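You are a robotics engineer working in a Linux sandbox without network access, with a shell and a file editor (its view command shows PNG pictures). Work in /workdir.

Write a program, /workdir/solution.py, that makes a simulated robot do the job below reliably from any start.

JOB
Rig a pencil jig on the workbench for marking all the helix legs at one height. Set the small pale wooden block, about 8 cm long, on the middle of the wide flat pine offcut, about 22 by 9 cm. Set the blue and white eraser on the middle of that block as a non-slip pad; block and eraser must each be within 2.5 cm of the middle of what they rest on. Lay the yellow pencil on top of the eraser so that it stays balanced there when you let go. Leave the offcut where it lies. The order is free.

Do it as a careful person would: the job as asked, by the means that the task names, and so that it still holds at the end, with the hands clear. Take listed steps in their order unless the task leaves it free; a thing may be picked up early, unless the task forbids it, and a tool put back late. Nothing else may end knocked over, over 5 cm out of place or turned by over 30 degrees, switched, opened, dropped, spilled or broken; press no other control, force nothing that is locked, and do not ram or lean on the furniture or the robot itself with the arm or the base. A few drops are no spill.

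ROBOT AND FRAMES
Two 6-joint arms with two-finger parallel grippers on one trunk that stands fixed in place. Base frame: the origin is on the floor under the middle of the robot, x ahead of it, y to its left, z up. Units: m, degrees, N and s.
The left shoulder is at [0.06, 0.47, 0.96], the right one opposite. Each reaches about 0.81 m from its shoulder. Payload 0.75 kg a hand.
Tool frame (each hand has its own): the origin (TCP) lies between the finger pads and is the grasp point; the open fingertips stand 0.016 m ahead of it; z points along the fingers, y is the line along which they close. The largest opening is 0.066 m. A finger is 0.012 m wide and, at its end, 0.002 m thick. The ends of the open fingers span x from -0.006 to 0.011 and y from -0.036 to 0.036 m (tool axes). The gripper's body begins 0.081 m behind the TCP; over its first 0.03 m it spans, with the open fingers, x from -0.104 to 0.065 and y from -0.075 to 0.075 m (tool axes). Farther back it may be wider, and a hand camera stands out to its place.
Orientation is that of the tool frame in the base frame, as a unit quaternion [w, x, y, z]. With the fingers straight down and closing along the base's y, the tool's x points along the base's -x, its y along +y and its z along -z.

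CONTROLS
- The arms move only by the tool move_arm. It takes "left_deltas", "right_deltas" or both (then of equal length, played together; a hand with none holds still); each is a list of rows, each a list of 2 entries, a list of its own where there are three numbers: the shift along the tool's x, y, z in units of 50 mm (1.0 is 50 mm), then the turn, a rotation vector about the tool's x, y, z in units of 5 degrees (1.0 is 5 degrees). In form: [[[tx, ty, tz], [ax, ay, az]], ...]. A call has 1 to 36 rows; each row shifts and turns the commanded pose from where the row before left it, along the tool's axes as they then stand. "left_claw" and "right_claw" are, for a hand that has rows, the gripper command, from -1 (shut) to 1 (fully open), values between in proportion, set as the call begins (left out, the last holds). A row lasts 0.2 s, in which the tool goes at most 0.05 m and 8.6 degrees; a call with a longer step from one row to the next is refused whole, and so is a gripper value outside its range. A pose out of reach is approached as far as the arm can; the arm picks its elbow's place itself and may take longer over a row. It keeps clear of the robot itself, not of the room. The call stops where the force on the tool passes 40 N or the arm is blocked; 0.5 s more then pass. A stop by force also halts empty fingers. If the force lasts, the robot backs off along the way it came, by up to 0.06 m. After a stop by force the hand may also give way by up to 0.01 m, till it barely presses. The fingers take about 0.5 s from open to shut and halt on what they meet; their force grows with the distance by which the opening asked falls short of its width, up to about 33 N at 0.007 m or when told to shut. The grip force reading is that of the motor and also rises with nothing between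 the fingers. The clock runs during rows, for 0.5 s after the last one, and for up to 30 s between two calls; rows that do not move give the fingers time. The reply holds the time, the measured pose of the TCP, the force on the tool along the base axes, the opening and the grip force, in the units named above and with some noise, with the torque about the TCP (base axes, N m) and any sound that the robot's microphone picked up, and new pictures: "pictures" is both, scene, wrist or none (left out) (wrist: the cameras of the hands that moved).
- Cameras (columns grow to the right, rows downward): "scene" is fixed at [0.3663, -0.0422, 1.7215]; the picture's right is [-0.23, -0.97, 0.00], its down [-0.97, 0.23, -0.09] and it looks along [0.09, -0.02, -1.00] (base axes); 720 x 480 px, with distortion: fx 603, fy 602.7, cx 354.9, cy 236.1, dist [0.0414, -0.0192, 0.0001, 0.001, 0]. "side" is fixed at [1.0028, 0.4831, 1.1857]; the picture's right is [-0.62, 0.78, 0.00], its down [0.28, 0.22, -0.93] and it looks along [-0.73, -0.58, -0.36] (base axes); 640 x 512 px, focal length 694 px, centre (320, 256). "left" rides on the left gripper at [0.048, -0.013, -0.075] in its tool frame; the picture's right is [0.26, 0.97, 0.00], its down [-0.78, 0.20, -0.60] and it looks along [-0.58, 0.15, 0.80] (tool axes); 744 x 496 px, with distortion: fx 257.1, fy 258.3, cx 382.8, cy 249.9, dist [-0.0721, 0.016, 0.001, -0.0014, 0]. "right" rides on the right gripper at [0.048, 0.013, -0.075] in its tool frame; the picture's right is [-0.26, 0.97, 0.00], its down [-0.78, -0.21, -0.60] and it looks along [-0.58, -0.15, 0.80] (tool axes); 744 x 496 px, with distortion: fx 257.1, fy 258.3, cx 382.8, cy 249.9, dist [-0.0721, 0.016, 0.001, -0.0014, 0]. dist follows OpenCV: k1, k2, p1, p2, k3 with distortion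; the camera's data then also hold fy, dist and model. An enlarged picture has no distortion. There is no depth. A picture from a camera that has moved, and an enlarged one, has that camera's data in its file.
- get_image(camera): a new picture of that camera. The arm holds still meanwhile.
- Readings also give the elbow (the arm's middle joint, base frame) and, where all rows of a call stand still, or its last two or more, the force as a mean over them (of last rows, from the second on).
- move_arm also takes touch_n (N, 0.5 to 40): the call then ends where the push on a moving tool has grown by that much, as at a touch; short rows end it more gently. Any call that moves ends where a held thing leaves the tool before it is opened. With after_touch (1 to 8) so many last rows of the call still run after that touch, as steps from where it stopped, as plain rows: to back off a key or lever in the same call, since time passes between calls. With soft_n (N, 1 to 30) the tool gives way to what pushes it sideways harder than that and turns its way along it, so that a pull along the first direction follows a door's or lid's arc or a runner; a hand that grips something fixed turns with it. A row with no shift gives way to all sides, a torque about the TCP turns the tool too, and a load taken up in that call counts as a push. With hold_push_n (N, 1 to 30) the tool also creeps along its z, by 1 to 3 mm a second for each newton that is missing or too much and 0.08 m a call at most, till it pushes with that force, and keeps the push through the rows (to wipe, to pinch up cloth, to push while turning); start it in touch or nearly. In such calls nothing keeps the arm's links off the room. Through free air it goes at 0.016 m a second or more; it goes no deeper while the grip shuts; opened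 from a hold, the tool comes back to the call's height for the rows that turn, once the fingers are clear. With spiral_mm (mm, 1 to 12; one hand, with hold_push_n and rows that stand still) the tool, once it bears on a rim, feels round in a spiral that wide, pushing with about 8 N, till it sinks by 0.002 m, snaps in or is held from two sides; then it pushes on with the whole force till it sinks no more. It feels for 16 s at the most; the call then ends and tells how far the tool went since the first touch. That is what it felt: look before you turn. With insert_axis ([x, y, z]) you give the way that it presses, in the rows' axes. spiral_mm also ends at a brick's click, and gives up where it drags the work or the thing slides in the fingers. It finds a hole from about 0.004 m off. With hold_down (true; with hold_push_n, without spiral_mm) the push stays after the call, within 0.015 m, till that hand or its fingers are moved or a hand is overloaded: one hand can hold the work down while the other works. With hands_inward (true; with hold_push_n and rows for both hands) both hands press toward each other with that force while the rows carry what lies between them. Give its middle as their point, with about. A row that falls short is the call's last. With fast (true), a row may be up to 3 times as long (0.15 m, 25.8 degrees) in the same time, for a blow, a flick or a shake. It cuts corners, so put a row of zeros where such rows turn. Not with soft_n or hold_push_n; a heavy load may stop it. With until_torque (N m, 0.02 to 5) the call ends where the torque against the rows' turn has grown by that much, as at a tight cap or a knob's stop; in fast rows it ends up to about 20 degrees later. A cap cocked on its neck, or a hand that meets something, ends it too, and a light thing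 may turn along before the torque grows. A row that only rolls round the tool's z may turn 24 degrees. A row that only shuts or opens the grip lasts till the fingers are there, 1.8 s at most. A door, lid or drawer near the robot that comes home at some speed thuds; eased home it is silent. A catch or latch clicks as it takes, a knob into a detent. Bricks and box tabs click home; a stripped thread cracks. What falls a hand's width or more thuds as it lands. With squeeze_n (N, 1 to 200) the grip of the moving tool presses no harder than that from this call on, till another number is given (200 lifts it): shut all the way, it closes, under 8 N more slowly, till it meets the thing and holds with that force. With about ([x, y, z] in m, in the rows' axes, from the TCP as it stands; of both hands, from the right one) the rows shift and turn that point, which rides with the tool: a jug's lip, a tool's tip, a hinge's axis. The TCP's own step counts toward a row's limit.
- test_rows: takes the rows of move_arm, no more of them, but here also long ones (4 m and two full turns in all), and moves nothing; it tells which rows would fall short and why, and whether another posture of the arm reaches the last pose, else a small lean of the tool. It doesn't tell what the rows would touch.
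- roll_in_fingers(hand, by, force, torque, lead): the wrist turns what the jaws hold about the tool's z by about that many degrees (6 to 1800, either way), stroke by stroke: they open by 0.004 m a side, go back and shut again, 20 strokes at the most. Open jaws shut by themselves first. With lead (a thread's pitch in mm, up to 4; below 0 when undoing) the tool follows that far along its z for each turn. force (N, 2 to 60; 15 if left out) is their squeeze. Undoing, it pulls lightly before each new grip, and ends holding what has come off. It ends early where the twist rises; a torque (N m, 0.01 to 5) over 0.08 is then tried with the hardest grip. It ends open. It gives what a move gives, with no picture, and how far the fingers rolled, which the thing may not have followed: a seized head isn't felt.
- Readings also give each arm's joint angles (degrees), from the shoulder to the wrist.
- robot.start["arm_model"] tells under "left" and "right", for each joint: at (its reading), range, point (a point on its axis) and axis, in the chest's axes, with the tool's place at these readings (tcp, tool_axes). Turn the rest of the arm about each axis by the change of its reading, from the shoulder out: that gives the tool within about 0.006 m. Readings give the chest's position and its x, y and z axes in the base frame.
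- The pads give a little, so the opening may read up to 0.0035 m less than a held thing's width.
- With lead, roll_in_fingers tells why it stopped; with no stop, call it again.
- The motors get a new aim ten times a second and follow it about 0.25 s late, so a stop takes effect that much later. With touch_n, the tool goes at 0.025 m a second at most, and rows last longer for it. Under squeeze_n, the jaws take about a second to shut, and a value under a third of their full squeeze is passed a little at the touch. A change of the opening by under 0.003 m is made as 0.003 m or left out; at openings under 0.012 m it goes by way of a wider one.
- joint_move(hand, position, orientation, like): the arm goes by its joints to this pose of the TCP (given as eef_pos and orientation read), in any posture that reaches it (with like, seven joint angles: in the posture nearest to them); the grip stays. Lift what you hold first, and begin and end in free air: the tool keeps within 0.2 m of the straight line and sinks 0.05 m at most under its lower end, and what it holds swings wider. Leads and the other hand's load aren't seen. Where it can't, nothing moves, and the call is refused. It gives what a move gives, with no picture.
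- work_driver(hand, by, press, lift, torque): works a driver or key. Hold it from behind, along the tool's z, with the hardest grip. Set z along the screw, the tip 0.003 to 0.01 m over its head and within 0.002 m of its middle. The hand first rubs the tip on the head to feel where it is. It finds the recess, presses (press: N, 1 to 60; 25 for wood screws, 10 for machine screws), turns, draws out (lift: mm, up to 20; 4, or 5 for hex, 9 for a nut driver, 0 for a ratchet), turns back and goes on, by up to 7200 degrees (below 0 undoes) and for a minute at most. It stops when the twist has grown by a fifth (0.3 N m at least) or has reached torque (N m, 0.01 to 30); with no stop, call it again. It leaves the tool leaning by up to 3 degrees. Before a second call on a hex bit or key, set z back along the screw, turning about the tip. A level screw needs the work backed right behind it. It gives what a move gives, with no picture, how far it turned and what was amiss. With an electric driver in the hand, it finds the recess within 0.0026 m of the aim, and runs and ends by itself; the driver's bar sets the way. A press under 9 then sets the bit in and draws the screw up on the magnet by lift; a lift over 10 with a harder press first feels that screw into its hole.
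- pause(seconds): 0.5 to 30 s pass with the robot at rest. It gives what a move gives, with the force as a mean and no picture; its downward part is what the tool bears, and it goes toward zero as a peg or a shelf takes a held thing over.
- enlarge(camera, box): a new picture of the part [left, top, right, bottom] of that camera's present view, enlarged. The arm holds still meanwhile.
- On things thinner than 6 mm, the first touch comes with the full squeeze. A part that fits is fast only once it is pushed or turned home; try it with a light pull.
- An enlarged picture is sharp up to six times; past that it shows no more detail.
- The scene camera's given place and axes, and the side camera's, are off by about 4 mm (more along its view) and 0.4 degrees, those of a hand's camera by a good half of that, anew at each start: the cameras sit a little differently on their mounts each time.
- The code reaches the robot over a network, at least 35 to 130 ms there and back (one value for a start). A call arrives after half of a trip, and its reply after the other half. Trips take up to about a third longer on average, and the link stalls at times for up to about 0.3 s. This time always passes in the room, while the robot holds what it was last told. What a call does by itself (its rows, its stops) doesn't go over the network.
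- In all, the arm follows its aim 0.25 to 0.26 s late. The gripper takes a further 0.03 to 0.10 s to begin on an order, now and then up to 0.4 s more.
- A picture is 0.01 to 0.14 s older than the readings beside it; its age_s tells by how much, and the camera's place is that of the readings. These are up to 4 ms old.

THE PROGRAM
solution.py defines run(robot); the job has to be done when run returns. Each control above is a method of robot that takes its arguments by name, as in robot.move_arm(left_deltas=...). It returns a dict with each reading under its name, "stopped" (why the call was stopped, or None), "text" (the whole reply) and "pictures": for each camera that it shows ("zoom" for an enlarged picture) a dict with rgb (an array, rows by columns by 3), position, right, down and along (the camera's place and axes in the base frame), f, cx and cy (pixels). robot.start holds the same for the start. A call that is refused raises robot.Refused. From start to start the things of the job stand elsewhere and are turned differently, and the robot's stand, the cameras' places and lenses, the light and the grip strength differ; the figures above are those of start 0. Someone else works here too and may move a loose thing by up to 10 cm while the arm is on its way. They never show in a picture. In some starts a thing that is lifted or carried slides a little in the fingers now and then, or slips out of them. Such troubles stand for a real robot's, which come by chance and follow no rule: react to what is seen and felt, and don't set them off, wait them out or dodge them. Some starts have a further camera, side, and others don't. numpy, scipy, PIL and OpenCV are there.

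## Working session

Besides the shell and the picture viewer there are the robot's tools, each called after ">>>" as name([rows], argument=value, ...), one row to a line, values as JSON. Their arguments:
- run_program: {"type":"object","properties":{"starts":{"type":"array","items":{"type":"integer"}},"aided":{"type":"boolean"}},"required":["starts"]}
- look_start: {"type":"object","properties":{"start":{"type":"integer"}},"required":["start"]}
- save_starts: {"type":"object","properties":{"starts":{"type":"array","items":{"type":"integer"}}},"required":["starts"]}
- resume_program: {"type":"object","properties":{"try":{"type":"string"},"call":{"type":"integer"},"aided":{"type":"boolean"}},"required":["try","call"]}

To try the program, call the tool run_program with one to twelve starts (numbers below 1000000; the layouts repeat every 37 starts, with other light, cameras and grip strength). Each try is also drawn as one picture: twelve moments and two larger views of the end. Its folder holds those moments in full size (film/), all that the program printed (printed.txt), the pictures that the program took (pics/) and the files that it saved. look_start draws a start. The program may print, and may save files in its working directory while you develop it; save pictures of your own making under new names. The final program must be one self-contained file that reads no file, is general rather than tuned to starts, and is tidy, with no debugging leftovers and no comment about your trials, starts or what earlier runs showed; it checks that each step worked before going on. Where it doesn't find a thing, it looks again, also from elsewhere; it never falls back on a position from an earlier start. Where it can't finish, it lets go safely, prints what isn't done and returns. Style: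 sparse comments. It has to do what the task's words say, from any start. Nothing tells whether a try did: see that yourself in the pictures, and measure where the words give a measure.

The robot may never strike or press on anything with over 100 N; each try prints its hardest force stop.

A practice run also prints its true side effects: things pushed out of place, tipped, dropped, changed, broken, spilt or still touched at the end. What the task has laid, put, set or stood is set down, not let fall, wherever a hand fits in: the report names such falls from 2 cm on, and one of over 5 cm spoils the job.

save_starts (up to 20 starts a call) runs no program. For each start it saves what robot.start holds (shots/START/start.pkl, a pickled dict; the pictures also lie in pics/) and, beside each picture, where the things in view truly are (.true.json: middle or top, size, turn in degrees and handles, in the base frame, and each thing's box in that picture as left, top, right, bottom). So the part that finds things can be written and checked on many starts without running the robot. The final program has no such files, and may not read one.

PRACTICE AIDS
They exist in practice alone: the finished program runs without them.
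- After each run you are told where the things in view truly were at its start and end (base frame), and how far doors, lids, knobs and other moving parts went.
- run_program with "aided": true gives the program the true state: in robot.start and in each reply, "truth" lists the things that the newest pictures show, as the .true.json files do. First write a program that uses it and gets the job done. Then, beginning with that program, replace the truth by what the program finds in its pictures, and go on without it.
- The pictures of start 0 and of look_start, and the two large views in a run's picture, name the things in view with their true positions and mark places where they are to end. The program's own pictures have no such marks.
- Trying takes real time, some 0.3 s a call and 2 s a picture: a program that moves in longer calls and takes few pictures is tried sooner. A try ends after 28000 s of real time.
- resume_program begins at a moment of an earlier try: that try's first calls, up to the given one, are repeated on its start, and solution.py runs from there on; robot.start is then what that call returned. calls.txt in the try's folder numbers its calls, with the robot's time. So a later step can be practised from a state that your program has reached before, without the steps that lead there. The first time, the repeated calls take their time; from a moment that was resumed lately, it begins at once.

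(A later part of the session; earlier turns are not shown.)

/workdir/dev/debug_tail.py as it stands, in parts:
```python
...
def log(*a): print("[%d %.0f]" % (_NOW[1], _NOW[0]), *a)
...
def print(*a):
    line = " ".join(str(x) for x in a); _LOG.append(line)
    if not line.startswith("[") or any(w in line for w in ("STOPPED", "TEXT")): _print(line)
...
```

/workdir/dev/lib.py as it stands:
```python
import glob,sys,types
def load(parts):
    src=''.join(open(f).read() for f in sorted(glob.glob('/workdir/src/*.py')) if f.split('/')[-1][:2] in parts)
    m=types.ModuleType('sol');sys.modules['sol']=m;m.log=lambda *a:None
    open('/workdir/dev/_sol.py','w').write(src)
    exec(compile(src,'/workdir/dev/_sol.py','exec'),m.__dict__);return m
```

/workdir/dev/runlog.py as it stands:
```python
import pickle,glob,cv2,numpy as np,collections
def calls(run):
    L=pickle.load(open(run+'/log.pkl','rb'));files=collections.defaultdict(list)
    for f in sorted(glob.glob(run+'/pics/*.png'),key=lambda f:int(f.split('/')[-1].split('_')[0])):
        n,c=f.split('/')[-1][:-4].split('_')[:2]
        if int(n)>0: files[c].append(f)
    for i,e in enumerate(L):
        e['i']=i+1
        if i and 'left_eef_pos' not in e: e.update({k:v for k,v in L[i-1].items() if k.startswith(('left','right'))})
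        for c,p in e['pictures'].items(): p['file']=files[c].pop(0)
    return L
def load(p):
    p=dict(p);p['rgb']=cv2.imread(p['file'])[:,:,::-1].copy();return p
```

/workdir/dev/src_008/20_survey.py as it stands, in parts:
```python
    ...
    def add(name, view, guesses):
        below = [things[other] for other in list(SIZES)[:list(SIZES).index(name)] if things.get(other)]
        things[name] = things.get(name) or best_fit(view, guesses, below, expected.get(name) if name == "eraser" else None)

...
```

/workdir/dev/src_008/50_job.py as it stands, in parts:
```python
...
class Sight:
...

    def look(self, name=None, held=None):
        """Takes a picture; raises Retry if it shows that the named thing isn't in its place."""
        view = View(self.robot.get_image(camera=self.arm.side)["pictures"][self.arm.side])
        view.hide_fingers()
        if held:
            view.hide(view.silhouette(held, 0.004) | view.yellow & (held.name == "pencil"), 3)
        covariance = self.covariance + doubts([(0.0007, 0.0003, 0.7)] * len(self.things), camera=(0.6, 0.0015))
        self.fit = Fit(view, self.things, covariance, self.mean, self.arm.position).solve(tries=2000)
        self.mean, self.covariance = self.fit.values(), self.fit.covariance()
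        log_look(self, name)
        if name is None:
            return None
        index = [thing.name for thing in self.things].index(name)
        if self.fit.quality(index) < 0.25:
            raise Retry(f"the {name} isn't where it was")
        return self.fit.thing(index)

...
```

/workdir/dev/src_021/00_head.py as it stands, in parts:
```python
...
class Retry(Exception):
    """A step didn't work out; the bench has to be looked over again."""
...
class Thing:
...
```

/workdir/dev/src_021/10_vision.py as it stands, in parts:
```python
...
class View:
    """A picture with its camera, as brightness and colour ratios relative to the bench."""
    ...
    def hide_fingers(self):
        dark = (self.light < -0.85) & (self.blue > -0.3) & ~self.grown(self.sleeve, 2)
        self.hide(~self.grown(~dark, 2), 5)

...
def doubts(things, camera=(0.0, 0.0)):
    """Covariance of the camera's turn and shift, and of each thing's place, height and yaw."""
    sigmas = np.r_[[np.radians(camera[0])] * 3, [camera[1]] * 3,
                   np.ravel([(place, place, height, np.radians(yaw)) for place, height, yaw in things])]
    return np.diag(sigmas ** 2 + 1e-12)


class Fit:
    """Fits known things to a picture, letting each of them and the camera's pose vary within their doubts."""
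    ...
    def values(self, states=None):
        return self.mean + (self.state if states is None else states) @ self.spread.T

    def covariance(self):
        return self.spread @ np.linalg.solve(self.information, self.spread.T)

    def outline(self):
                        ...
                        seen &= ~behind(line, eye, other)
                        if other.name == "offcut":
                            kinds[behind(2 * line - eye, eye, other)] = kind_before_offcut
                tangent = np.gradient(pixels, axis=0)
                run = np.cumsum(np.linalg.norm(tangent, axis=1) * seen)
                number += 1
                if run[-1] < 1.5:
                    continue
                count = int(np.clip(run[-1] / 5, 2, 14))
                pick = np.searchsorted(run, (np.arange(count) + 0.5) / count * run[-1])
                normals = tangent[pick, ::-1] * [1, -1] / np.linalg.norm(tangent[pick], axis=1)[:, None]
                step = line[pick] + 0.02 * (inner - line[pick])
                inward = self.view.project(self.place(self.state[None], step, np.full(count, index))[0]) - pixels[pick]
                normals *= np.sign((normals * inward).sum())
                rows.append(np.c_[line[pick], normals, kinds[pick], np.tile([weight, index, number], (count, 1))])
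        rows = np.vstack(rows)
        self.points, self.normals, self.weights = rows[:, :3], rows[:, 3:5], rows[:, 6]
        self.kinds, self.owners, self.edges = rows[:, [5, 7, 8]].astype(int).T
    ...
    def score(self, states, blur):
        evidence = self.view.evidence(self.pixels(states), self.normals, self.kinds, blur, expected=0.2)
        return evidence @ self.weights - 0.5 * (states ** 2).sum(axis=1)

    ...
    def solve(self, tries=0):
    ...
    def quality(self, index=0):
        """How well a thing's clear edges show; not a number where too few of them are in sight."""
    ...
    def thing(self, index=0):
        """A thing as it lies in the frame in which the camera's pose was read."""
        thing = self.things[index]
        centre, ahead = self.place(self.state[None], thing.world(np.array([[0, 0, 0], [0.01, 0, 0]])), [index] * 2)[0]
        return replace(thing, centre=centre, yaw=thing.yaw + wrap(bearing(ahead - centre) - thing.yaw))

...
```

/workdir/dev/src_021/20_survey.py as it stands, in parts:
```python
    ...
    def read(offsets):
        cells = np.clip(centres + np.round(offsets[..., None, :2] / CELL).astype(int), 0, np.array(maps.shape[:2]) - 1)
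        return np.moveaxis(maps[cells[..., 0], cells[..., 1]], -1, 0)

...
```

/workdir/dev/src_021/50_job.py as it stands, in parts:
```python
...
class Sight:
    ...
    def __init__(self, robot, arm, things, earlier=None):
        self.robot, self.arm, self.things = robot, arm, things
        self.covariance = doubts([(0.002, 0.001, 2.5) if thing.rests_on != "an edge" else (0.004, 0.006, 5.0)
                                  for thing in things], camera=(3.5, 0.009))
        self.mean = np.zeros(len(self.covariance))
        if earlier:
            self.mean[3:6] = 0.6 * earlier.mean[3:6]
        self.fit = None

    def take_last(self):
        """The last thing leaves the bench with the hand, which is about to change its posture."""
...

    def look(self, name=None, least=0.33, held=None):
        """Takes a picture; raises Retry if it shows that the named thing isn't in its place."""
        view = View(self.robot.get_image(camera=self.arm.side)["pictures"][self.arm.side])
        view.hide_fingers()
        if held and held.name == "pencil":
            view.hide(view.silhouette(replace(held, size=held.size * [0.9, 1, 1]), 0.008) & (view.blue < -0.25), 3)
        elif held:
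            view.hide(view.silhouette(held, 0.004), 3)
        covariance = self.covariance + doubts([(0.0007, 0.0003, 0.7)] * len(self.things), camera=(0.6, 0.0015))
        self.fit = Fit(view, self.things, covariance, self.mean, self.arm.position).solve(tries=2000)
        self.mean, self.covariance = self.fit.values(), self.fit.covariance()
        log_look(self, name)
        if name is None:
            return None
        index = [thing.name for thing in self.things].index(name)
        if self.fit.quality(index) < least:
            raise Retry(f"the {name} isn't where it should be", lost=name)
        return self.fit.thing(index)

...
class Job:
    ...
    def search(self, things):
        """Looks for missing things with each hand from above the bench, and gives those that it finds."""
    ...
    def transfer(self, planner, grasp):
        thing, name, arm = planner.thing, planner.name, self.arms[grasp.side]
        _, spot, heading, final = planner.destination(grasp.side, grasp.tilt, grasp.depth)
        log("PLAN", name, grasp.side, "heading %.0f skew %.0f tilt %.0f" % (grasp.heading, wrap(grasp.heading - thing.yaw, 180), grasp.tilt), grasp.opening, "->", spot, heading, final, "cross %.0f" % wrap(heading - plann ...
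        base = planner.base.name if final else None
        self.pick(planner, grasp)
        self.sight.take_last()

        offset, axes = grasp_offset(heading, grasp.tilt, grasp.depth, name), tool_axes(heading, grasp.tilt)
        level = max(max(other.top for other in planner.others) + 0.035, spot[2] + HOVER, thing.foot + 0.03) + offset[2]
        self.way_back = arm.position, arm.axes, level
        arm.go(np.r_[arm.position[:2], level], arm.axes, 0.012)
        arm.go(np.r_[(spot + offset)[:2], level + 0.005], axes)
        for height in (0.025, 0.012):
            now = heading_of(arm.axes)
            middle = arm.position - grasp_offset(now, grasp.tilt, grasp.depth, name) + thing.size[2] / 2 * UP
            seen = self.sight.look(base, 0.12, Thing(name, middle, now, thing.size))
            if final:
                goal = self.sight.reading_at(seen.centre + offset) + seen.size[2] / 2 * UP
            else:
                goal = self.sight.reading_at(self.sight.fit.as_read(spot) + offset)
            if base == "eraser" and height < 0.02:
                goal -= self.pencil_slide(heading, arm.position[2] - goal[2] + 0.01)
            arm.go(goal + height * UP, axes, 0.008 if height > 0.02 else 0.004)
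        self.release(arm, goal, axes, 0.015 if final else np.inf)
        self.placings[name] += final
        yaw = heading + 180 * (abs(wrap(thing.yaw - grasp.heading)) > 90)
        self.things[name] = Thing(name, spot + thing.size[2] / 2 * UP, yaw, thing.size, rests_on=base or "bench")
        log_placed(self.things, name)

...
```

```bash
cd /workdir && grep -n "SURVEY\|PLAN\|Trouble\|LOOK\|PLACED" runs/021_start132/log.txt | cut -c1-270 | sed -n '19,75p'; cat dev/looks.py
```

```text
187:[95 120] SURVEY offcut [0.547 0.021 0.81 ] 158 on bench [-2, 1, 1] | block [0.546 0.024 0.838] 43 on offcut [-3, 1, 0] | eraser [0.549 0.021 0.863] 44 on block [-3, 0, 0] | pencil [0.663 0.216 0.804] 96 on bench [-5, -3, 1]
189:[95 120] PLAN pencil left heading -77 skew 7 tilt 46 0.036 -> [0.5489 0.0214 0.869 ] 7.5 True cross -36
191:[98 132] LOOK pencil rot [4.7 1.1 2.7] t [ 4.5 -2.7 -7.4] off 0.57 blo 0.15 era 0.40 pen 0.60 
193:[100 135] LOOK pencil rot [3.7 0.5 1.8] t [  2.7  -1.6 -10.1] off 0.61 blo 0.56 era nan pen 0.61 
195:[102 137] LOOK pencil rot [3.7 0.5 1.4] t [  2.2  -2.4 -11. ] off 0.57 blo 0.62 era nan pen 0.57 
197:[104 139] LOOK pencil rot [3.3 0.4 1.1] t [  2.1  -2.9 -11.5] off 0.73 blo nan era nan pen 0.26 
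198:Trouble: the pencil isn't where it should be.
240:[110 153] LOOK None rot [ 2.  -3.5  2. ] t [ 2.5  1.1 -6.2] off 0.59 
267:[113 156] LOOK None rot [-0.2 -3.1  2.2] t [6.5 1.7 1.4] off 0.75 
334:[117 162] SURVEY pencil [0.679 0.173 0.804] 95 on bench [11, -46, 1] | offcut [0.547 0.021 0.81 ] 158 on bench [-2, 1, 1] | block [0.546 0.024 0.838] 43 on offcut [-3, 1, 0] | eraser [0.549 0.021 0.863] 43 on block [-3, 0, 0]
336:[117 162] PLAN pencil left heading -71 skew 14 tilt 52 0.036 -> [0.5489 0.0214 0.869 ] 7.5 True cross -36
338:[120 172] LOOK pencil rot [2.9 0.8 1.9] t [  1.8  -4.1 -14. ] off 0.61 blo 0.52 era 0.45 pen -0.00 
339:Trouble: the pencil isn't where it should be.
380:[124 180] SURVEY offcut [0.547 0.021 0.81 ] 158 on bench [-2, 1, 1] | block [0.546 0.024 0.838] 43 on offcut [-3, 1, 0] | eraser [0.549 0.021 0.863] 43 on block [-3, 0, 0] | pencil [0.663 0.217 0.804] 96 on bench [-5, -2, 1]
382:[124 180] PLAN pencil left heading -77 skew 7 tilt 46 0.036 -> [0.5489 0.0214 0.869 ] 7.5 True cross -36
384:[127 190] LOOK pencil rot [4.6 1.1 2.5] t [ 5.  -3.6 -7.9] off 0.53 blo 0.19 era 0.40 pen 0.60 
386:[129 193] LOOK pencil rot [3.7 0.4 1.7] t [  2.6  -2.2 -10. ] off 0.61 blo 0.57 era nan pen 0.61 
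388:[131 195] LOOK pencil rot [3.8 0.4 1.3] t [  2.4  -2.9 -10.4] off 0.58 blo 0.63 era nan pen 0.56 
390:[133 197] LOOK pencil rot [3.4 0.3 1.1] t [  2.   -3.4 -10.9] off 0.74 blo nan era nan pen 0.26 
391:Trouble: the pencil isn't where it should be.
433:[139 211] LOOK None rot [ 0.4 -1.5  2.3] t [ 3.9  9.1 -5.9] off 0.52 
460:[142 215] LOOK None rot [-0.1 -3.2  2.3] t [6.5 1.5 1.4] off 0.75 
527:[146 221] SURVEY pencil [0.679 0.174 0.804] 94 on bench [11, -45, 1] | offcut [0.547 0.021 0.81 ] 158 on bench [-2, 1, 1] | block [0.546 0.024 0.838] 43 on offcut [-3, 1, 0] | eraser [0.549 0.021 0.863] 43 on block [-3, 0, 0]
529:[146 221] PLAN pencil left heading -72 skew 14 tilt 52 0.036 -> [0.5489 0.0214 0.869 ] 7.5 True cross -36
531:[149 231] LOOK pencil rot [3.  0.8 1.9] t [  2.   -3.9 -13.9] off 0.60 blo 0.51 era 0.46 pen -0.00 
532:Trouble: the pencil isn't where it should be.
572:[152 237] SURVEY offcut [0.547 0.021 0.81 ] 158 on bench [-2, 1, 1] | block [0.546 0.024 0.838] 43 on offcut [-3, 1, 0] | eraser [0.549 0.021 0.863] 43 on block [-3, 0, 0] | pencil [0.663 0.217 0.804] 96 on bench [-5, -2, 1]
574:[152 237] PLAN pencil left heading -77 skew 7 tilt 46 0.036 -> [0.5489 0.0214 0.869 ] 7.5 True cross -36
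576:[155 248] LOOK pencil rot [4.8 1.2 2.7] t [ 5.6 -4.1 -7.4] off 0.57 blo 0.17 era 0.38 pen 0.60 
578:[157 251] LOOK pencil rot [3.7 0.5 1.6] t [  2.8  -2.8 -10.5] off 0.60 blo 0.62 era nan pen 0.61 
580:[159 253] LOOK pencil rot [3.9 0.4 1.3] t [  2.1  -3.7 -10.7] off 0.58 blo 0.62 era nan pen 0.56 
582:[161 255] LOOK pencil rot [3.9 0.4 1.3] t [  1.5  -4.3 -10.2] off 0.65 blo nan era nan pen 0.28 
583:Trouble: the pencil isn't where it should be.
625:[167 269] LOOK None rot [ 0.3 -1.4  2.4] t [ 3.5  9.5 -5.6] off 0.52 
652:[170 273] LOOK None rot [ 0.1 -3.3  2.3] t [5.9 1.2 1.8] off 0.74 
719:[174 278] SURVEY pencil [0.678 0.175 0.804] 94 on bench [10, -44, 1] | offcut [0.547 0.021 0.81 ] 158 on bench [-2, 1, 1] | block [0.546 0.024 0.838] 43 on offcut [-3, 1, 0] | eraser [0.549 0.021 0.863] 43 on block [-3, 0, 0]
721:[174 278] PLAN pencil left heading -72 skew 14 tilt 52 0.036 -> [0.5489 0.0214 0.869 ] 7.5 True cross -36
723:[177 290] LOOK pencil rot [2.8 0.7 3.4] t [ -3.9  -3.2 -15.4] off 0.63 blo 0.51 era 0.46 pen 0.06 
724:Trouble: the pencil isn't where it should be.
765:[181 298] SURVEY offcut [0.547 0.021 0.81 ] 158 on bench [-2, 1, 1] | block [0.546 0.024 0.838] 43 on offcut [-3, 1, 0] | eraser [0.549 0.021 0.863] 43 on block [-3, 0, 0] | pencil [0.663 0.217 0.804] 96 on bench [-5, -2, 1]
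767:[181 298] PLAN pencil left heading -70 skew 14 tilt 40 0.036 -> [0.5489 0.0214 0.869 ] 0.0 True cross -43
769:[184 308] LOOK pencil rot [4.3 0.6 2.9] t [ 5.2 -3.1 -5.6] off 0.62 blo 0.17 era 0.43 pen 0.61 
771:[186 311] LOOK pencil rot [ 3.6 -0.1  1.7] t [ 3.  -3.9 -8.4] off 0.62 blo 0.57 era nan pen 0.63 
773:[188 313] LOOK pencil rot [ 3.3 -0.1  1.2] t [ 2.9 -3.9 -9.1] off 0.58 blo 0.65 era nan pen 0.62 
775:[190 315] LOOK pencil rot [ 2.7 -0.1  1.3] t [ 1.7  0.1 -7.8] off 0.24 blo 0.05 era nan pen 0.56 
789:[204 335] LOOK eraser rot [-1.  -5.8  0.9] t [ -5.2 -12.1   4.3] off 0.66 blo 0.52 era 0.51 held [ 12.3  14.1 -22.2] [0.18  0.008 0.007]
791:[206 337] LOOK eraser rot [-0.1 -4.9  0.1] t [ -4.2 -12.5   6.5] off 0.70 blo 0.54 era 0.50 held [ 11.9  13.9 -22.3] [0.18  0.008 0.007]
819:[232 360] PLACED pencil err [-2.7 -3.6 -3. ] yaw 0.0
864:[236 366] SURVEY offcut [0.547 0.021 0.81 ] 158 on bench [-2, 1, 1] | block [0.547 0.023 0.838] 43 on offcut [-3, 1, 0] | eraser [0.553 0.021 0.863] 43 on block [-3, 1, 0] | pencil [0.554 0.027 0.873] 180 on eraser [0, 1, 1]
from runlog import *
from viz import grid
import sys
ims=[]
for a in sys.argv[1:]:
    run,idx=a.split(':');idx=[int(i) for i in idx.split(',')]
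    for e in calls('/workdir/runs/'+run):
        if e['i'] in idx:
            c,p=list(e['pictures'].items())[0];im=cv2.imread(p['file'])
            if 'fit' in e:
                f=e['fit'];h=np.unpackbits(f['hidden'])[:im.shape[0]*im.shape[1]].reshape(im.shape[:2])
                cv2.drawContours(im,cv2.findContours(h,cv2.RETR_LIST,cv2.CHAIN_APPROX_NONE)[0],-1,(255,80,0),1)
                for uv in f['prior']: cv2.circle(im,(int(uv[0]),int(uv[1])),1,(0,0,255),-1)
                for uv in f['pixels']: cv2.circle(im,(int(uv[0]*16),int(uv[1]*16)),20,(0,170,0),-1,cv2.LINE_AA,4)
                im=im[:330,100:660]
            cv2.putText(im,f"{run} {e['i']}",(5,im.shape[0]-8),0,.7,(0,255,255),2);ims.append(im)
cv2.imwrite('/workdir/dev/o.png',grid(ims,min(3,len(ims)),1 if ims[0].shape[1]<600 else .8))
```

```bash
cd /workdir/dev && python looks.py 021_start132:98,102,104,110,113,190
```

```text
(no output)
```

View /workdir/dev/o.png

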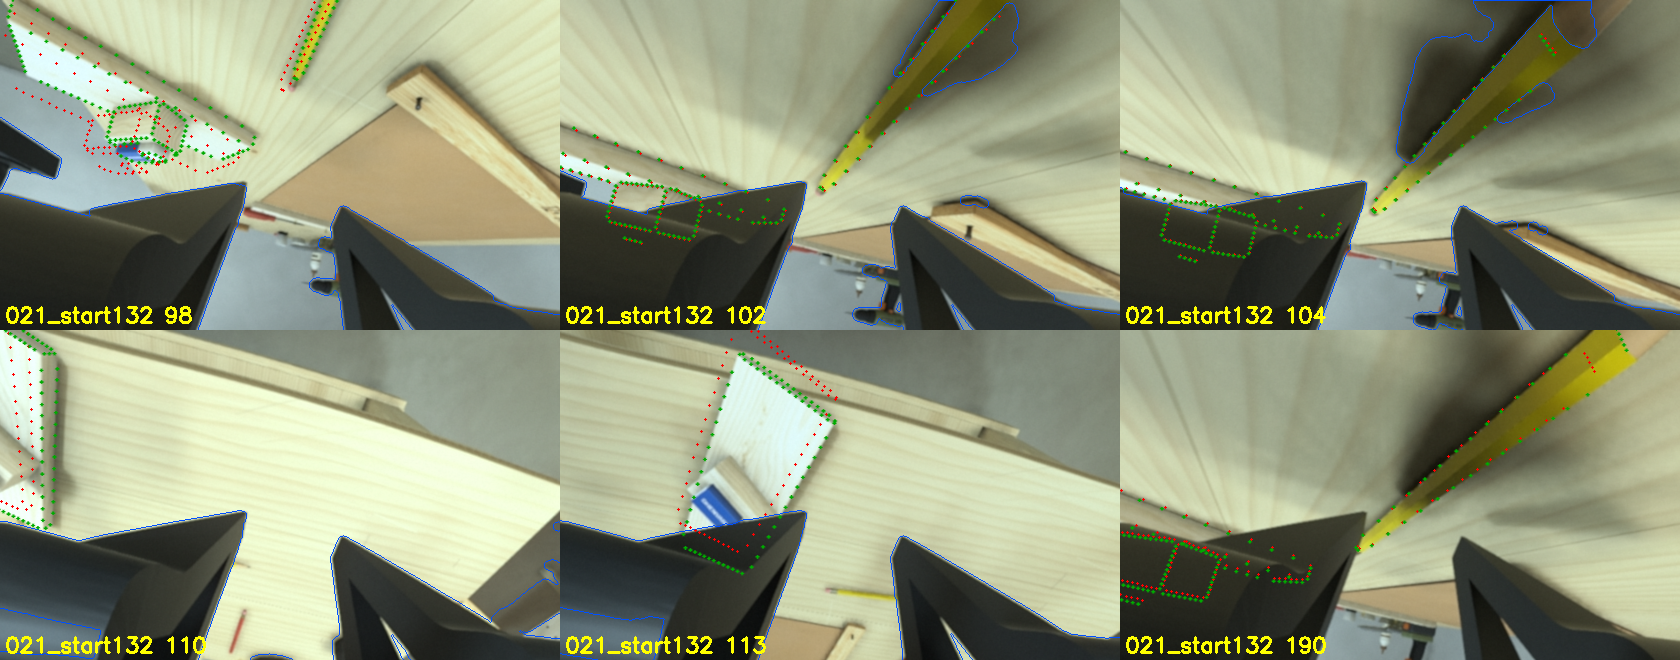

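```bash
cd /workdir/dev && cat > qstat.py <<'E'
"""Quality of the named thing in hand looks, by look number, and of refuted looks."""
import glob,re,sys,collections,numpy as np
Q=collections.defaultdict(list)
for f in sorted(sum([glob.glob('/workdir/runs/'+a+'/log.txt') for a in sys.argv[1:]],[])):
    n=0;L=open(f).read().split('\n');seq=[]
    for i,l in enumerate(L):
        if 'PLAN' in l: n=0;seq=[]
        m=re.search(r'LOOK (\w+) ',l)
        if m and m[1]!='None':
            n+=1;q=float(re.search(m[1][:3]+r' (-?[\d.]+|nan)',l[m.end():])[1]);seq.append(q)
            if "where it should be" in L[i+1]: print(f.split('/')[-2],l.split(']')[0],m[1],seq)
            else: Q[m[1],n].append(q)
for k in sorted(Q,key=lambda k:(k[1]>4,k)): print(k,len(Q[k]),'nan',np.isnan(Q[k]).sum(),np.nanpercentile(Q[k],[0,3,10,50]).round(2))
E
python qstat.py '009_*' '010_*' '014_*' '018_*' '021_*'
```

```text
009_start17 [49 72 eraser [0.62, 0.0]
009_start23 [112 132 eraser [0.04]
009_start23 [118 145 eraser [0.04]
009_start23 [128 162 eraser [0.39, 0.35, 0.26]
009_start23 [135 177 eraser [0.05]
009_start23 [141 189 eraser [0.06]
009_start23 [151 206 eraser [0.39, 0.35, 0.32]
009_start23 [158 220 eraser [0.19]
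009_start23 [164 232 eraser [0.06]
009_start23 [170 244 eraser [0.19]
009_start23 [180 261 eraser [0.42, 0.36, 0.29]
009_start23 [187 275 eraser [0.04]
009_start23 [193 287 eraser [0.2]
009_start23 [199 299 eraser [0.04]
009_start23 [209 316 eraser [0.42, 0.37, 0.3]
009_start27 [54 75 eraser [0.6, 0.01]
010_start32 [93 144 eraser [0.62, 0.0]
010_start33 [57 76 eraser [0.64, -0.0]
010_start36 [50 70 eraser [0.64, 0.0]
014_start38 [221 286 pencil [0.5, 0.47, 0.48, 0.31]
014_start38 [236 312 pencil [0.49, 0.38, 0.48, 0.31]
014_start39 [176 256 eraser [0.62, 0.63, 0.0]
014_start44 [58 78 eraser [0.61, 0.02]
014_start66 [48 67 eraser [0.62, 0.0]
018_start37 [76 114 eraser [0.6, 0.57, 0.0]
018_start38 [38 62 block [0.53, 0.46, 0.33]
018_start77 [54 75 eraser [0.61, 0.0]
018_start78 [51 71 eraser [0.58, 0.56, 0.0]
021_start125 [93 138 eraser [0.64, 0.0]
021_start132 [104 139 pencil [0.6, 0.61, 0.57, 0.26]
021_start132 [120 172 pencil [-0.0]
021_start132 [133 197 pencil [0.6, 0.61, 0.56, 0.26]
021_start132 [149 231 pencil [-0.0]
021_start132 [161 255 pencil [0.6, 0.61, 0.56, 0.28]
021_start132 [177 290 pencil [0.06]
('block', 1) 73 nan 0 [0.41 0.51 0.58 0.67]
('block', 2) 73 nan 0 [0.43 0.46 0.49 0.59]
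('block', 3) 72 nan 0 [0.33 0.4  0.45 0.55]
('block', 4) 72 nan 0 [0.4  0.43 0.48 0.59]
('eraser', 1) 122 nan 0 [0.39 0.45 0.49 0.61]
('eraser', 2) 113 nan 0 [0.35 0.4  0.49 0.58]
('eraser', 3) 106 nan 0 [0.42 0.44 0.48 0.56]
('eraser', 4) 106 nan 0 [0.4  0.43 0.45 0.56]
('pencil', 1) 90 nan 0 [0.41 0.51 0.54 0.63]
('pencil', 2) 90 nan 0 [0.38 0.46 0.58 0.62]
('pencil', 3) 90 nan 0 [0.42 0.45 0.55 0.61]
('pencil', 4) 85 nan 0 [0.33 0.46 0.52 0.59]
('block', 5) 60 nan 0 [0.29 0.33 0.41 0.53]
('block', 6) 60 nan 0 [0.32 0.36 0.41 0.49]
('block', 7) 12 nan 0 [0.35 0.36 0.37 0.42]
('eraser', 5) 65 nan 0 [0.47 0.49 0.51 0.55]
('eraser', 6) 61 nan 0 [0.45 0.46 0.48 0.53]
('eraser', 7) 12 nan 0 [0.2  0.29 0.46 0.52]
('offcut', 5) 60 nan 1 [0.48 0.54 0.61 0.71]
('offcut', 6) 60 nan 5 [0.36 0.46 0.51 0.68]
('pencil', 5) 3 nan 0 [0.64 0.64 0.64 0.64]
('pencil', 7) 11 nan 0 [0.63 0.63 0.64 0.67]
```

```bash
cd /workdir && python - <<'E'
def sub(f,a,b,n=1):
    s=open(f).read(); assert s.count(a)==n,(f,a,s.count(a)); open(f,'w').write(s.replace(a,b))
V,J='src/10_vision.py','src/50_job.py'
sub(V,"""                count = int(np.clip(run[-1] / 5, 2, 14))
""","""                count = int(np.clip(min(run[-1] / 5, np.linalg.norm(ends[1] - ends[0]) / 0.0015), 2, 14))
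""")
sub(J,"""        self.fit = None

""","""        self.fit, self.well_seen = None, set()

""")
sub(J,"def look(self, name=None, least=0.33, held=None):","def look(self, name=None, held=None):")
sub(J,"""        if self.fit.quality(index) < least:
            raise Retry(f"the {name} isn't where it should be", lost=name)
""","""        quality = self.fit.quality(index)
        if quality < (0.14 if held or name in self.well_seen else 0.33):
            raise Retry(f"the {name} isn't where it should be", lost=name)
        if quality > 0.48:
            self.well_seen.add(name)
""")
sub(J,"self.sight.look(base, 0.12, Thing(name, middle, now, thing.size))","self.sight.look(base, Thing(name, middle, now, thing.size))")
E
python dev/build.py debug; cd dev; cat refset.py | head -20; cat > c3.py <<'E'
"""Refits logged pencil looks with the present code."""
from runlog import *
import lib,sys
S=lib.load(['00','10','20','30'])
for run in sys.argv[1:]:
  for e in calls('/workdir/runs/'+run):
    f=e.get('fit')
    if f and f['name']=='pencil':
        c,p=list(e['pictures'].items())[0];v=S.View(load(p));v.hide_fingers()
        T=[S.Thing(**t) for t in f['things']]
        fit=S.Fit(v,T,f['spread']@f['spread'].T,f['mean'],f['pivot']).solve(tries=2000)
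        print(run,e['i'],'dt',((fit.values()-f['values'])[3:6]*1000).round(1),[round(fit.quality(i),2) for i in range(len(T))])
E
python c3.py 021_start132 014_start37 | head -40
```

```text
1393 lines
"""Reference camera poses for hand looks with the block on the offcut, from the truth."""
from runlog import *
from truth import pick
import lib,sys,os
S=lib.load(['00','10','20'])
def view_of(e):
    c,p=list(e['pictures'].items())[0];v=S.View(load(p));f=e['fit']
    v.hidden=np.unpackbits(f['hidden'])[:v.shape[0]*v.shape[1]].reshape(v.shape)>0
    return v
if __name__=='__main__':
    out=pickle.load(open('refset.pkl','rb')) if os.path.exists('refset.pkl') else []
    done={o['run'] for o in out}
    for d in sorted(glob.glob('/workdir/runs/'+sys.argv[1])):
        if d in done: continue
        L=calls(d);last={};n=0
        for e in L:
            if e['pictures'] and e.get('truth'): last.update(pick(e['truth']))
            if 'fit' not in e or 'block' not in last or abs(last['block']['centre'][2]-.838)>.0015: continue
            f=e['fit']
            if f['holding']=='block' or n>14: continue
021_start132 98 dt [0. 0. 0.] [0.57, 0.15, 0.4, 0.6]
021_start132 100 dt [-0. -0. -0.] [0.61, 0.56, nan, 0.61]
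021_start132 102 dt [-0.  0. -0.] [0.57, 0.62, nan, 0.57]
021_start132 104 dt [0. 0. 0.] [0.73, nan, nan, 0.38]
021_start132 120 dt [0. 0. 0.] [0.61, 0.52, 0.45, -0.0]
021_start132 127 dt [0. 0. 0.] [0.53, 0.19, 0.4, 0.6]
021_start132 129 dt [ 0.  0. -0.] [0.61, 0.57, nan, 0.61]
021_start132 131 dt [-0. -0. -0.] [0.58, 0.63, nan, 0.56]
021_start132 133 dt [-0.  0.  0.] [0.74, nan, nan, 0.38]
021_start132 149 dt [0. 0. 0.] [0.6, 0.51, 0.46, -0.0]
021_start132 155 dt [0. 0. 0.] [0.57, 0.17, 0.38, 0.6]
021_start132 157 dt [-0. -0. -0.] [0.6, 0.62, nan, 0.61]
021_start132 159 dt [ 0. -0. -0.] [0.58, 0.62, nan, 0.56]
021_start132 161 dt [-0. -0.  0.] [0.65, nan, nan, 0.38]
021_start132 177 dt [0. 0. 0.] [0.63, 0.51, 0.46, 0.06]
021_start132 184 dt [0. 0. 0.] [0.62, 0.17, 0.43, 0.61]
021_start132 186 dt [ 0. -0. -0.] [0.62, 0.57, nan, 0.63]
021_start132 188 dt [-0.  0.  0.] [0.58, 0.65, nan, 0.62]
021_start132 190 dt [ 0.  0. -0.] [0.24, 0.05, nan, 0.55]
014_start37 200 dt [ 0.2  0.1 -0.1] [0.38, nan, nan, 0.34]
014_start37 202 dt [-0. -0.  0.] [nan, nan, nan, 0.37]
014_start37 204 dt [ 0. -0.  0.] [nan, nan, nan, 0.38]
014_start37 206 dt [0. 0. 0.] [nan, nan, nan, 0.39]
014_start37 244 dt [0.  0.  0.1] [0.71, 0.33, 0.57, 0.65]
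014_start37 246 dt [ 0. -0.  0.] [0.71, 0.5, 0.63, 0.65]
014_start37 248 dt [-0. -0.  0.] [0.71, 0.45, 0.62, 0.63]
014_start37 250 dt [-0.  0.  0.] [0.69, 0.45, 0.6, 0.61]
```

```bash
cd /workdir/dev && grep "LOOK\|SURVEY" ../runs/014_start37/log.txt | cut -c1-260 | tail -32 | head -24; python looks.py 014_start37:200,202,206
```

```text
[41 66] LOOK block rot [-4.2 -2.7  0.6] t [-14.3 -21.   -1.6] off 0.68 era nan pen 0.62 blo 0.49 
[50 77] LOOK offcut rot [-4.5 -1.4  1.7] t [ -9.9 -17.3   3. ] off 0.71 era nan pen nan held [ 5.6 11.5 -8.5] [0.076 0.038 0.038]
[52 80] LOOK offcut rot [-4.7 -1.3  1.7] t [ -9.9 -17.6   2.6] off 0.76 era nan pen nan held [ 5.2 12.1 -8.6] [0.076 0.038 0.038]
[77 105] SURVEY offcut [0.529 0.046 0.81 ] 0 on bench [9, 6, 1] | block [0.535 0.037 0.838] -32 on offcut [9, 6, 0] | eraser [ 0.568 -0.204  0.806] 2 on bench [10, 6, 0] | pencil [0.489 0.202 0.804] 51 on bench [9, 7, 1]
[80 114] LOOK eraser rot [-2.2  1.3  1.7] t [-11.   -3.5   2.6] off 0.67 blo nan pen nan era 0.59 
[82 117] LOOK eraser rot [-1.9  0.8  2. ] t [-12.8  -4.6   1.8] off 0.66 blo nan pen nan era 0.59 
[84 119] LOOK eraser rot [-1.7  0.7  2.1] t [-13.   -4.6   1.5] off nan blo nan pen nan era 0.58 
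[86 121] LOOK eraser rot [-1.7  0.8  2.1] t [-13.3  -4.8   1.3] off nan blo nan pen nan era 0.53 
[109 147] LOOK None rot [ 0.3 -1.1  2. ] t [-10.4  -9.6   0.8] off 0.64 blo 0.59 pen nan held [  9.2  -0.9 -17. ] [0.062 0.022 0.012]
[111 150] LOOK None rot [ 0.7 -0.7  2. ] t [-10.1  -9.3   0.9] off 0.67 blo 0.54 pen nan held [  8.6  -0.4 -17. ] [0.062 0.022 0.012]
[140 182] SURVEY offcut [0.529 0.046 0.81 ] 0 on bench [9, 6, 1] | block [0.535 0.037 0.838] -33 on offcut [9, 6, 0] | eraser [ 0.469 -0.058  0.806] 118 on bench [10, 5, 0] | pencil [0.49  0.202 0.804] 51 on bench [10, 7, 1]
[143 190] LOOK eraser rot [-4.2 -0.1  2.1] t [-14.3 -13.7   5.2] off 0.66 blo 0.49 pen nan era 0.64 
[145 193] LOOK eraser rot [-3.9  0.1  2.7] t [-15.9 -15.6   5.2] off nan blo 0.63 pen nan era 0.56 
[147 195] LOOK eraser rot [-4.  -0.1  2.6] t [-16.5 -15.2   4.4] off nan blo 0.54 pen nan era 0.55 
[149 197] LOOK eraser rot [-3.9 -0.1  2.7] t [-16.7 -14.9   4.3] off nan blo nan pen nan era 0.54 
[170 218] LOOK block rot [-4.7 -0.9  2.3] t [-12.6 -15.6   4.1] off 0.69 blo 0.61 pen nan held [  3.2  10.6 -22.5] [0.062 0.022 0.012]
[172 220] LOOK block rot [-4.8 -0.9  2.3] t [-13.6 -16.6   4.3] off 0.72 blo 0.47 pen nan held [  3.4  11.8 -21.4] [0.062 0.022 0.012]
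[197 245] SURVEY offcut [0.529 0.046 0.81 ] 0 on bench [9, 6, 1] | block [0.535 0.037 0.838] -33 on offcut [9, 6, 0] | eraser [0.533 0.029 0.863] 139 on block [9, 5, 0] | pencil [0.489 0.202 0.804] 51 on bench [9, 7, 1]
[200 256] LOOK pencil rot [-2.8 -6.1  1.7] t [4.2 2.3 9.6] off 0.45 blo nan era nan pen 0.41 
[202 258] LOOK pencil rot [-1.7 -6.6  2.9] t [8.6 2.8 5.9] off nan blo nan era nan pen 0.43 
[204 260] LOOK pencil rot [-1.8 -7.   2.9] t [9.2 3.8 3.4] off nan blo nan era nan pen 0.44 
[206 262] LOOK pencil rot [-2.1 -7.1  2.9] t [10.   4.6  1.5] off nan blo nan era nan pen 0.46 
[221 281] LOOK eraser rot [-4.3 -0.3  3.4] t [-10.5 -14.5   3.4] off 0.69 blo 0.63 era 0.58 held [-32.4  11.  -17.4] [0.18  0.008 0.007]
[223 284] LOOK eraser rot [-4.  -0.6  3.8] t [-11.6 -16.1   3.2] off 0.70 blo 0.40 era 0.57 held [-32.4  12.3 -17.2] [0.18  0.008 0.007]
```

View /workdir/dev/o.png

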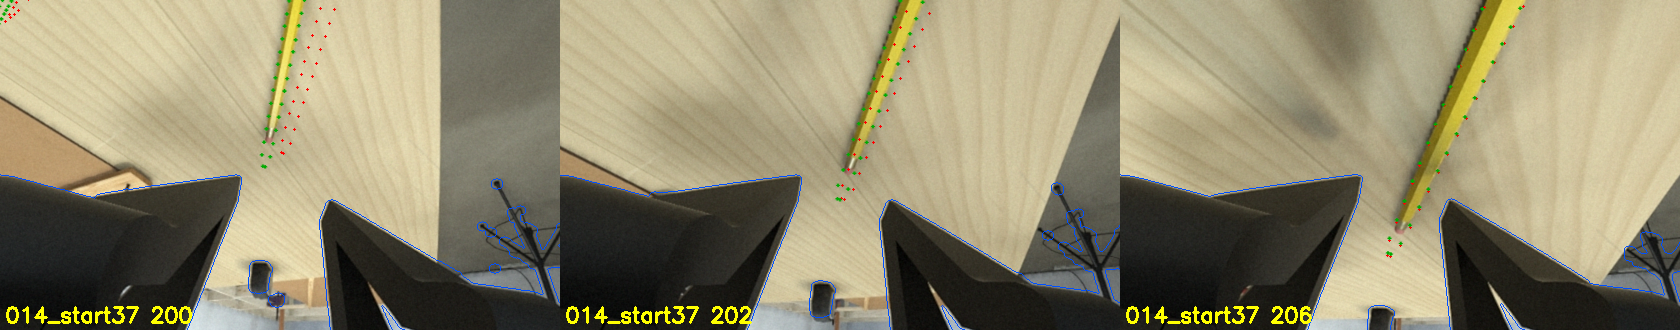

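```bash
cd /workdir/dev && cat > c4.py <<'E'
from runlog import *
import lib,sys
S=lib.load(['00','10','20','30']);np.set_printoptions(suppress=True,precision=2)
L=calls('/workdir/runs/014_start37')
for k in (0,0.3,0.6,1):
    mean=cov=None
    for i in (200,202,204,206):
        e=L[i-1];f=e['fit'];c,p=list(e['pictures'].items())[0];v=S.View(load(p));v.hide_fingers()
        T=[S.Thing(**t) for t in f['things']]
        if mean is None: mean=f['mean'].copy();mean[3:6]=k*np.array([-.0136,-.0166,.0043]);cov=f['spread']@f['spread'].T
        else: cov=cov+S.doubts([(0.0007,0.0003,0.7)]*len(T),camera=(0.6,0.0015))
        fit=S.Fit(v,T,cov,mean,f['pivot']).solve(tries=2000);mean,cov=fit.values(),fit.covariance()
        print(k,i,np.degrees(mean[:3]),mean[3:6]*1000,[round(fit.quality(i),2) for i in range(len(T))],fit.score(fit.state[None],1.0),len(fit.points))
E
python c4.py
```

```text
0 200 [-2.71 -6.14  1.64] [4.37 2.35 9.52] [0.38, nan, nan, 0.34] [3.76] 76
0 202 [-1.74 -6.72  2.79] [8.08 2.14 5.89] [nan, nan, nan, 0.37] [5.2] 41
0 204 [-1.85 -7.08  2.75] [8.66 3.03 3.5 ] [nan, nan, nan, 0.39] [5.98] 30
0 206 [-2.25 -7.1   2.85] [9.38 3.74 1.62] [nan, nan, nan, 0.4] [6.38] 30
0.3 200 [-4.34 -0.5   0.4 ] [ -0.72 -15.13  -0.71] [nan, nan, nan, 0.51] [8.58] 30
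0.3 202 [-4.51 -1.23  0.83] [ -3.94 -16.69  -1.49] [nan, nan, nan, 0.59] [12.52] 30
0.3 204 [-4.9  -1.6   0.96] [ -4.96 -15.62  -2.55] [nan, nan, nan, 0.59] [12.61] 30
0.3 206 [-5.01 -1.76  1.  ] [ -4.63 -14.37  -3.35] [nan, nan, nan, 0.58] [13.] 30
0.6 200 [-3.72 -1.02  0.41] [ -3.92 -19.02   1.23] [nan, nan, nan, 0.51] [8.99] 30
0.6 202 [-3.73 -1.67  0.74] [ -6.01 -19.85  -0.31] [nan, nan, nan, 0.59] [12.66] 30
0.6 204 [-4.12 -2.11  0.8 ] [ -6.9  -18.34  -1.92] [nan, nan, nan, 0.59] [12.57] 30
0.6 206 [-4.35 -2.22  0.84] [ -6.43 -16.83  -2.88] [nan, nan, nan, 0.58] [12.95] 30
1 200 [-2.89 -1.72  0.43] [ -8.13 -24.15   3.72] [nan, nan, nan, 0.51] [9.42] 30
1 202 [-2.73 -2.21  0.62] [ -8.62 -23.88   1.16] [nan, nan, nan, 0.59] [12.68] 30
1 204 [-3.13 -2.75  0.59] [ -9.3  -21.72  -1.24] [nan, nan, nan, 0.59] [12.51] 30
1 206 [-3.41 -2.85  0.62] [ -8.77 -20.02  -2.4 ] [nan, nan, nan, 0.58] [12.84] 30
```

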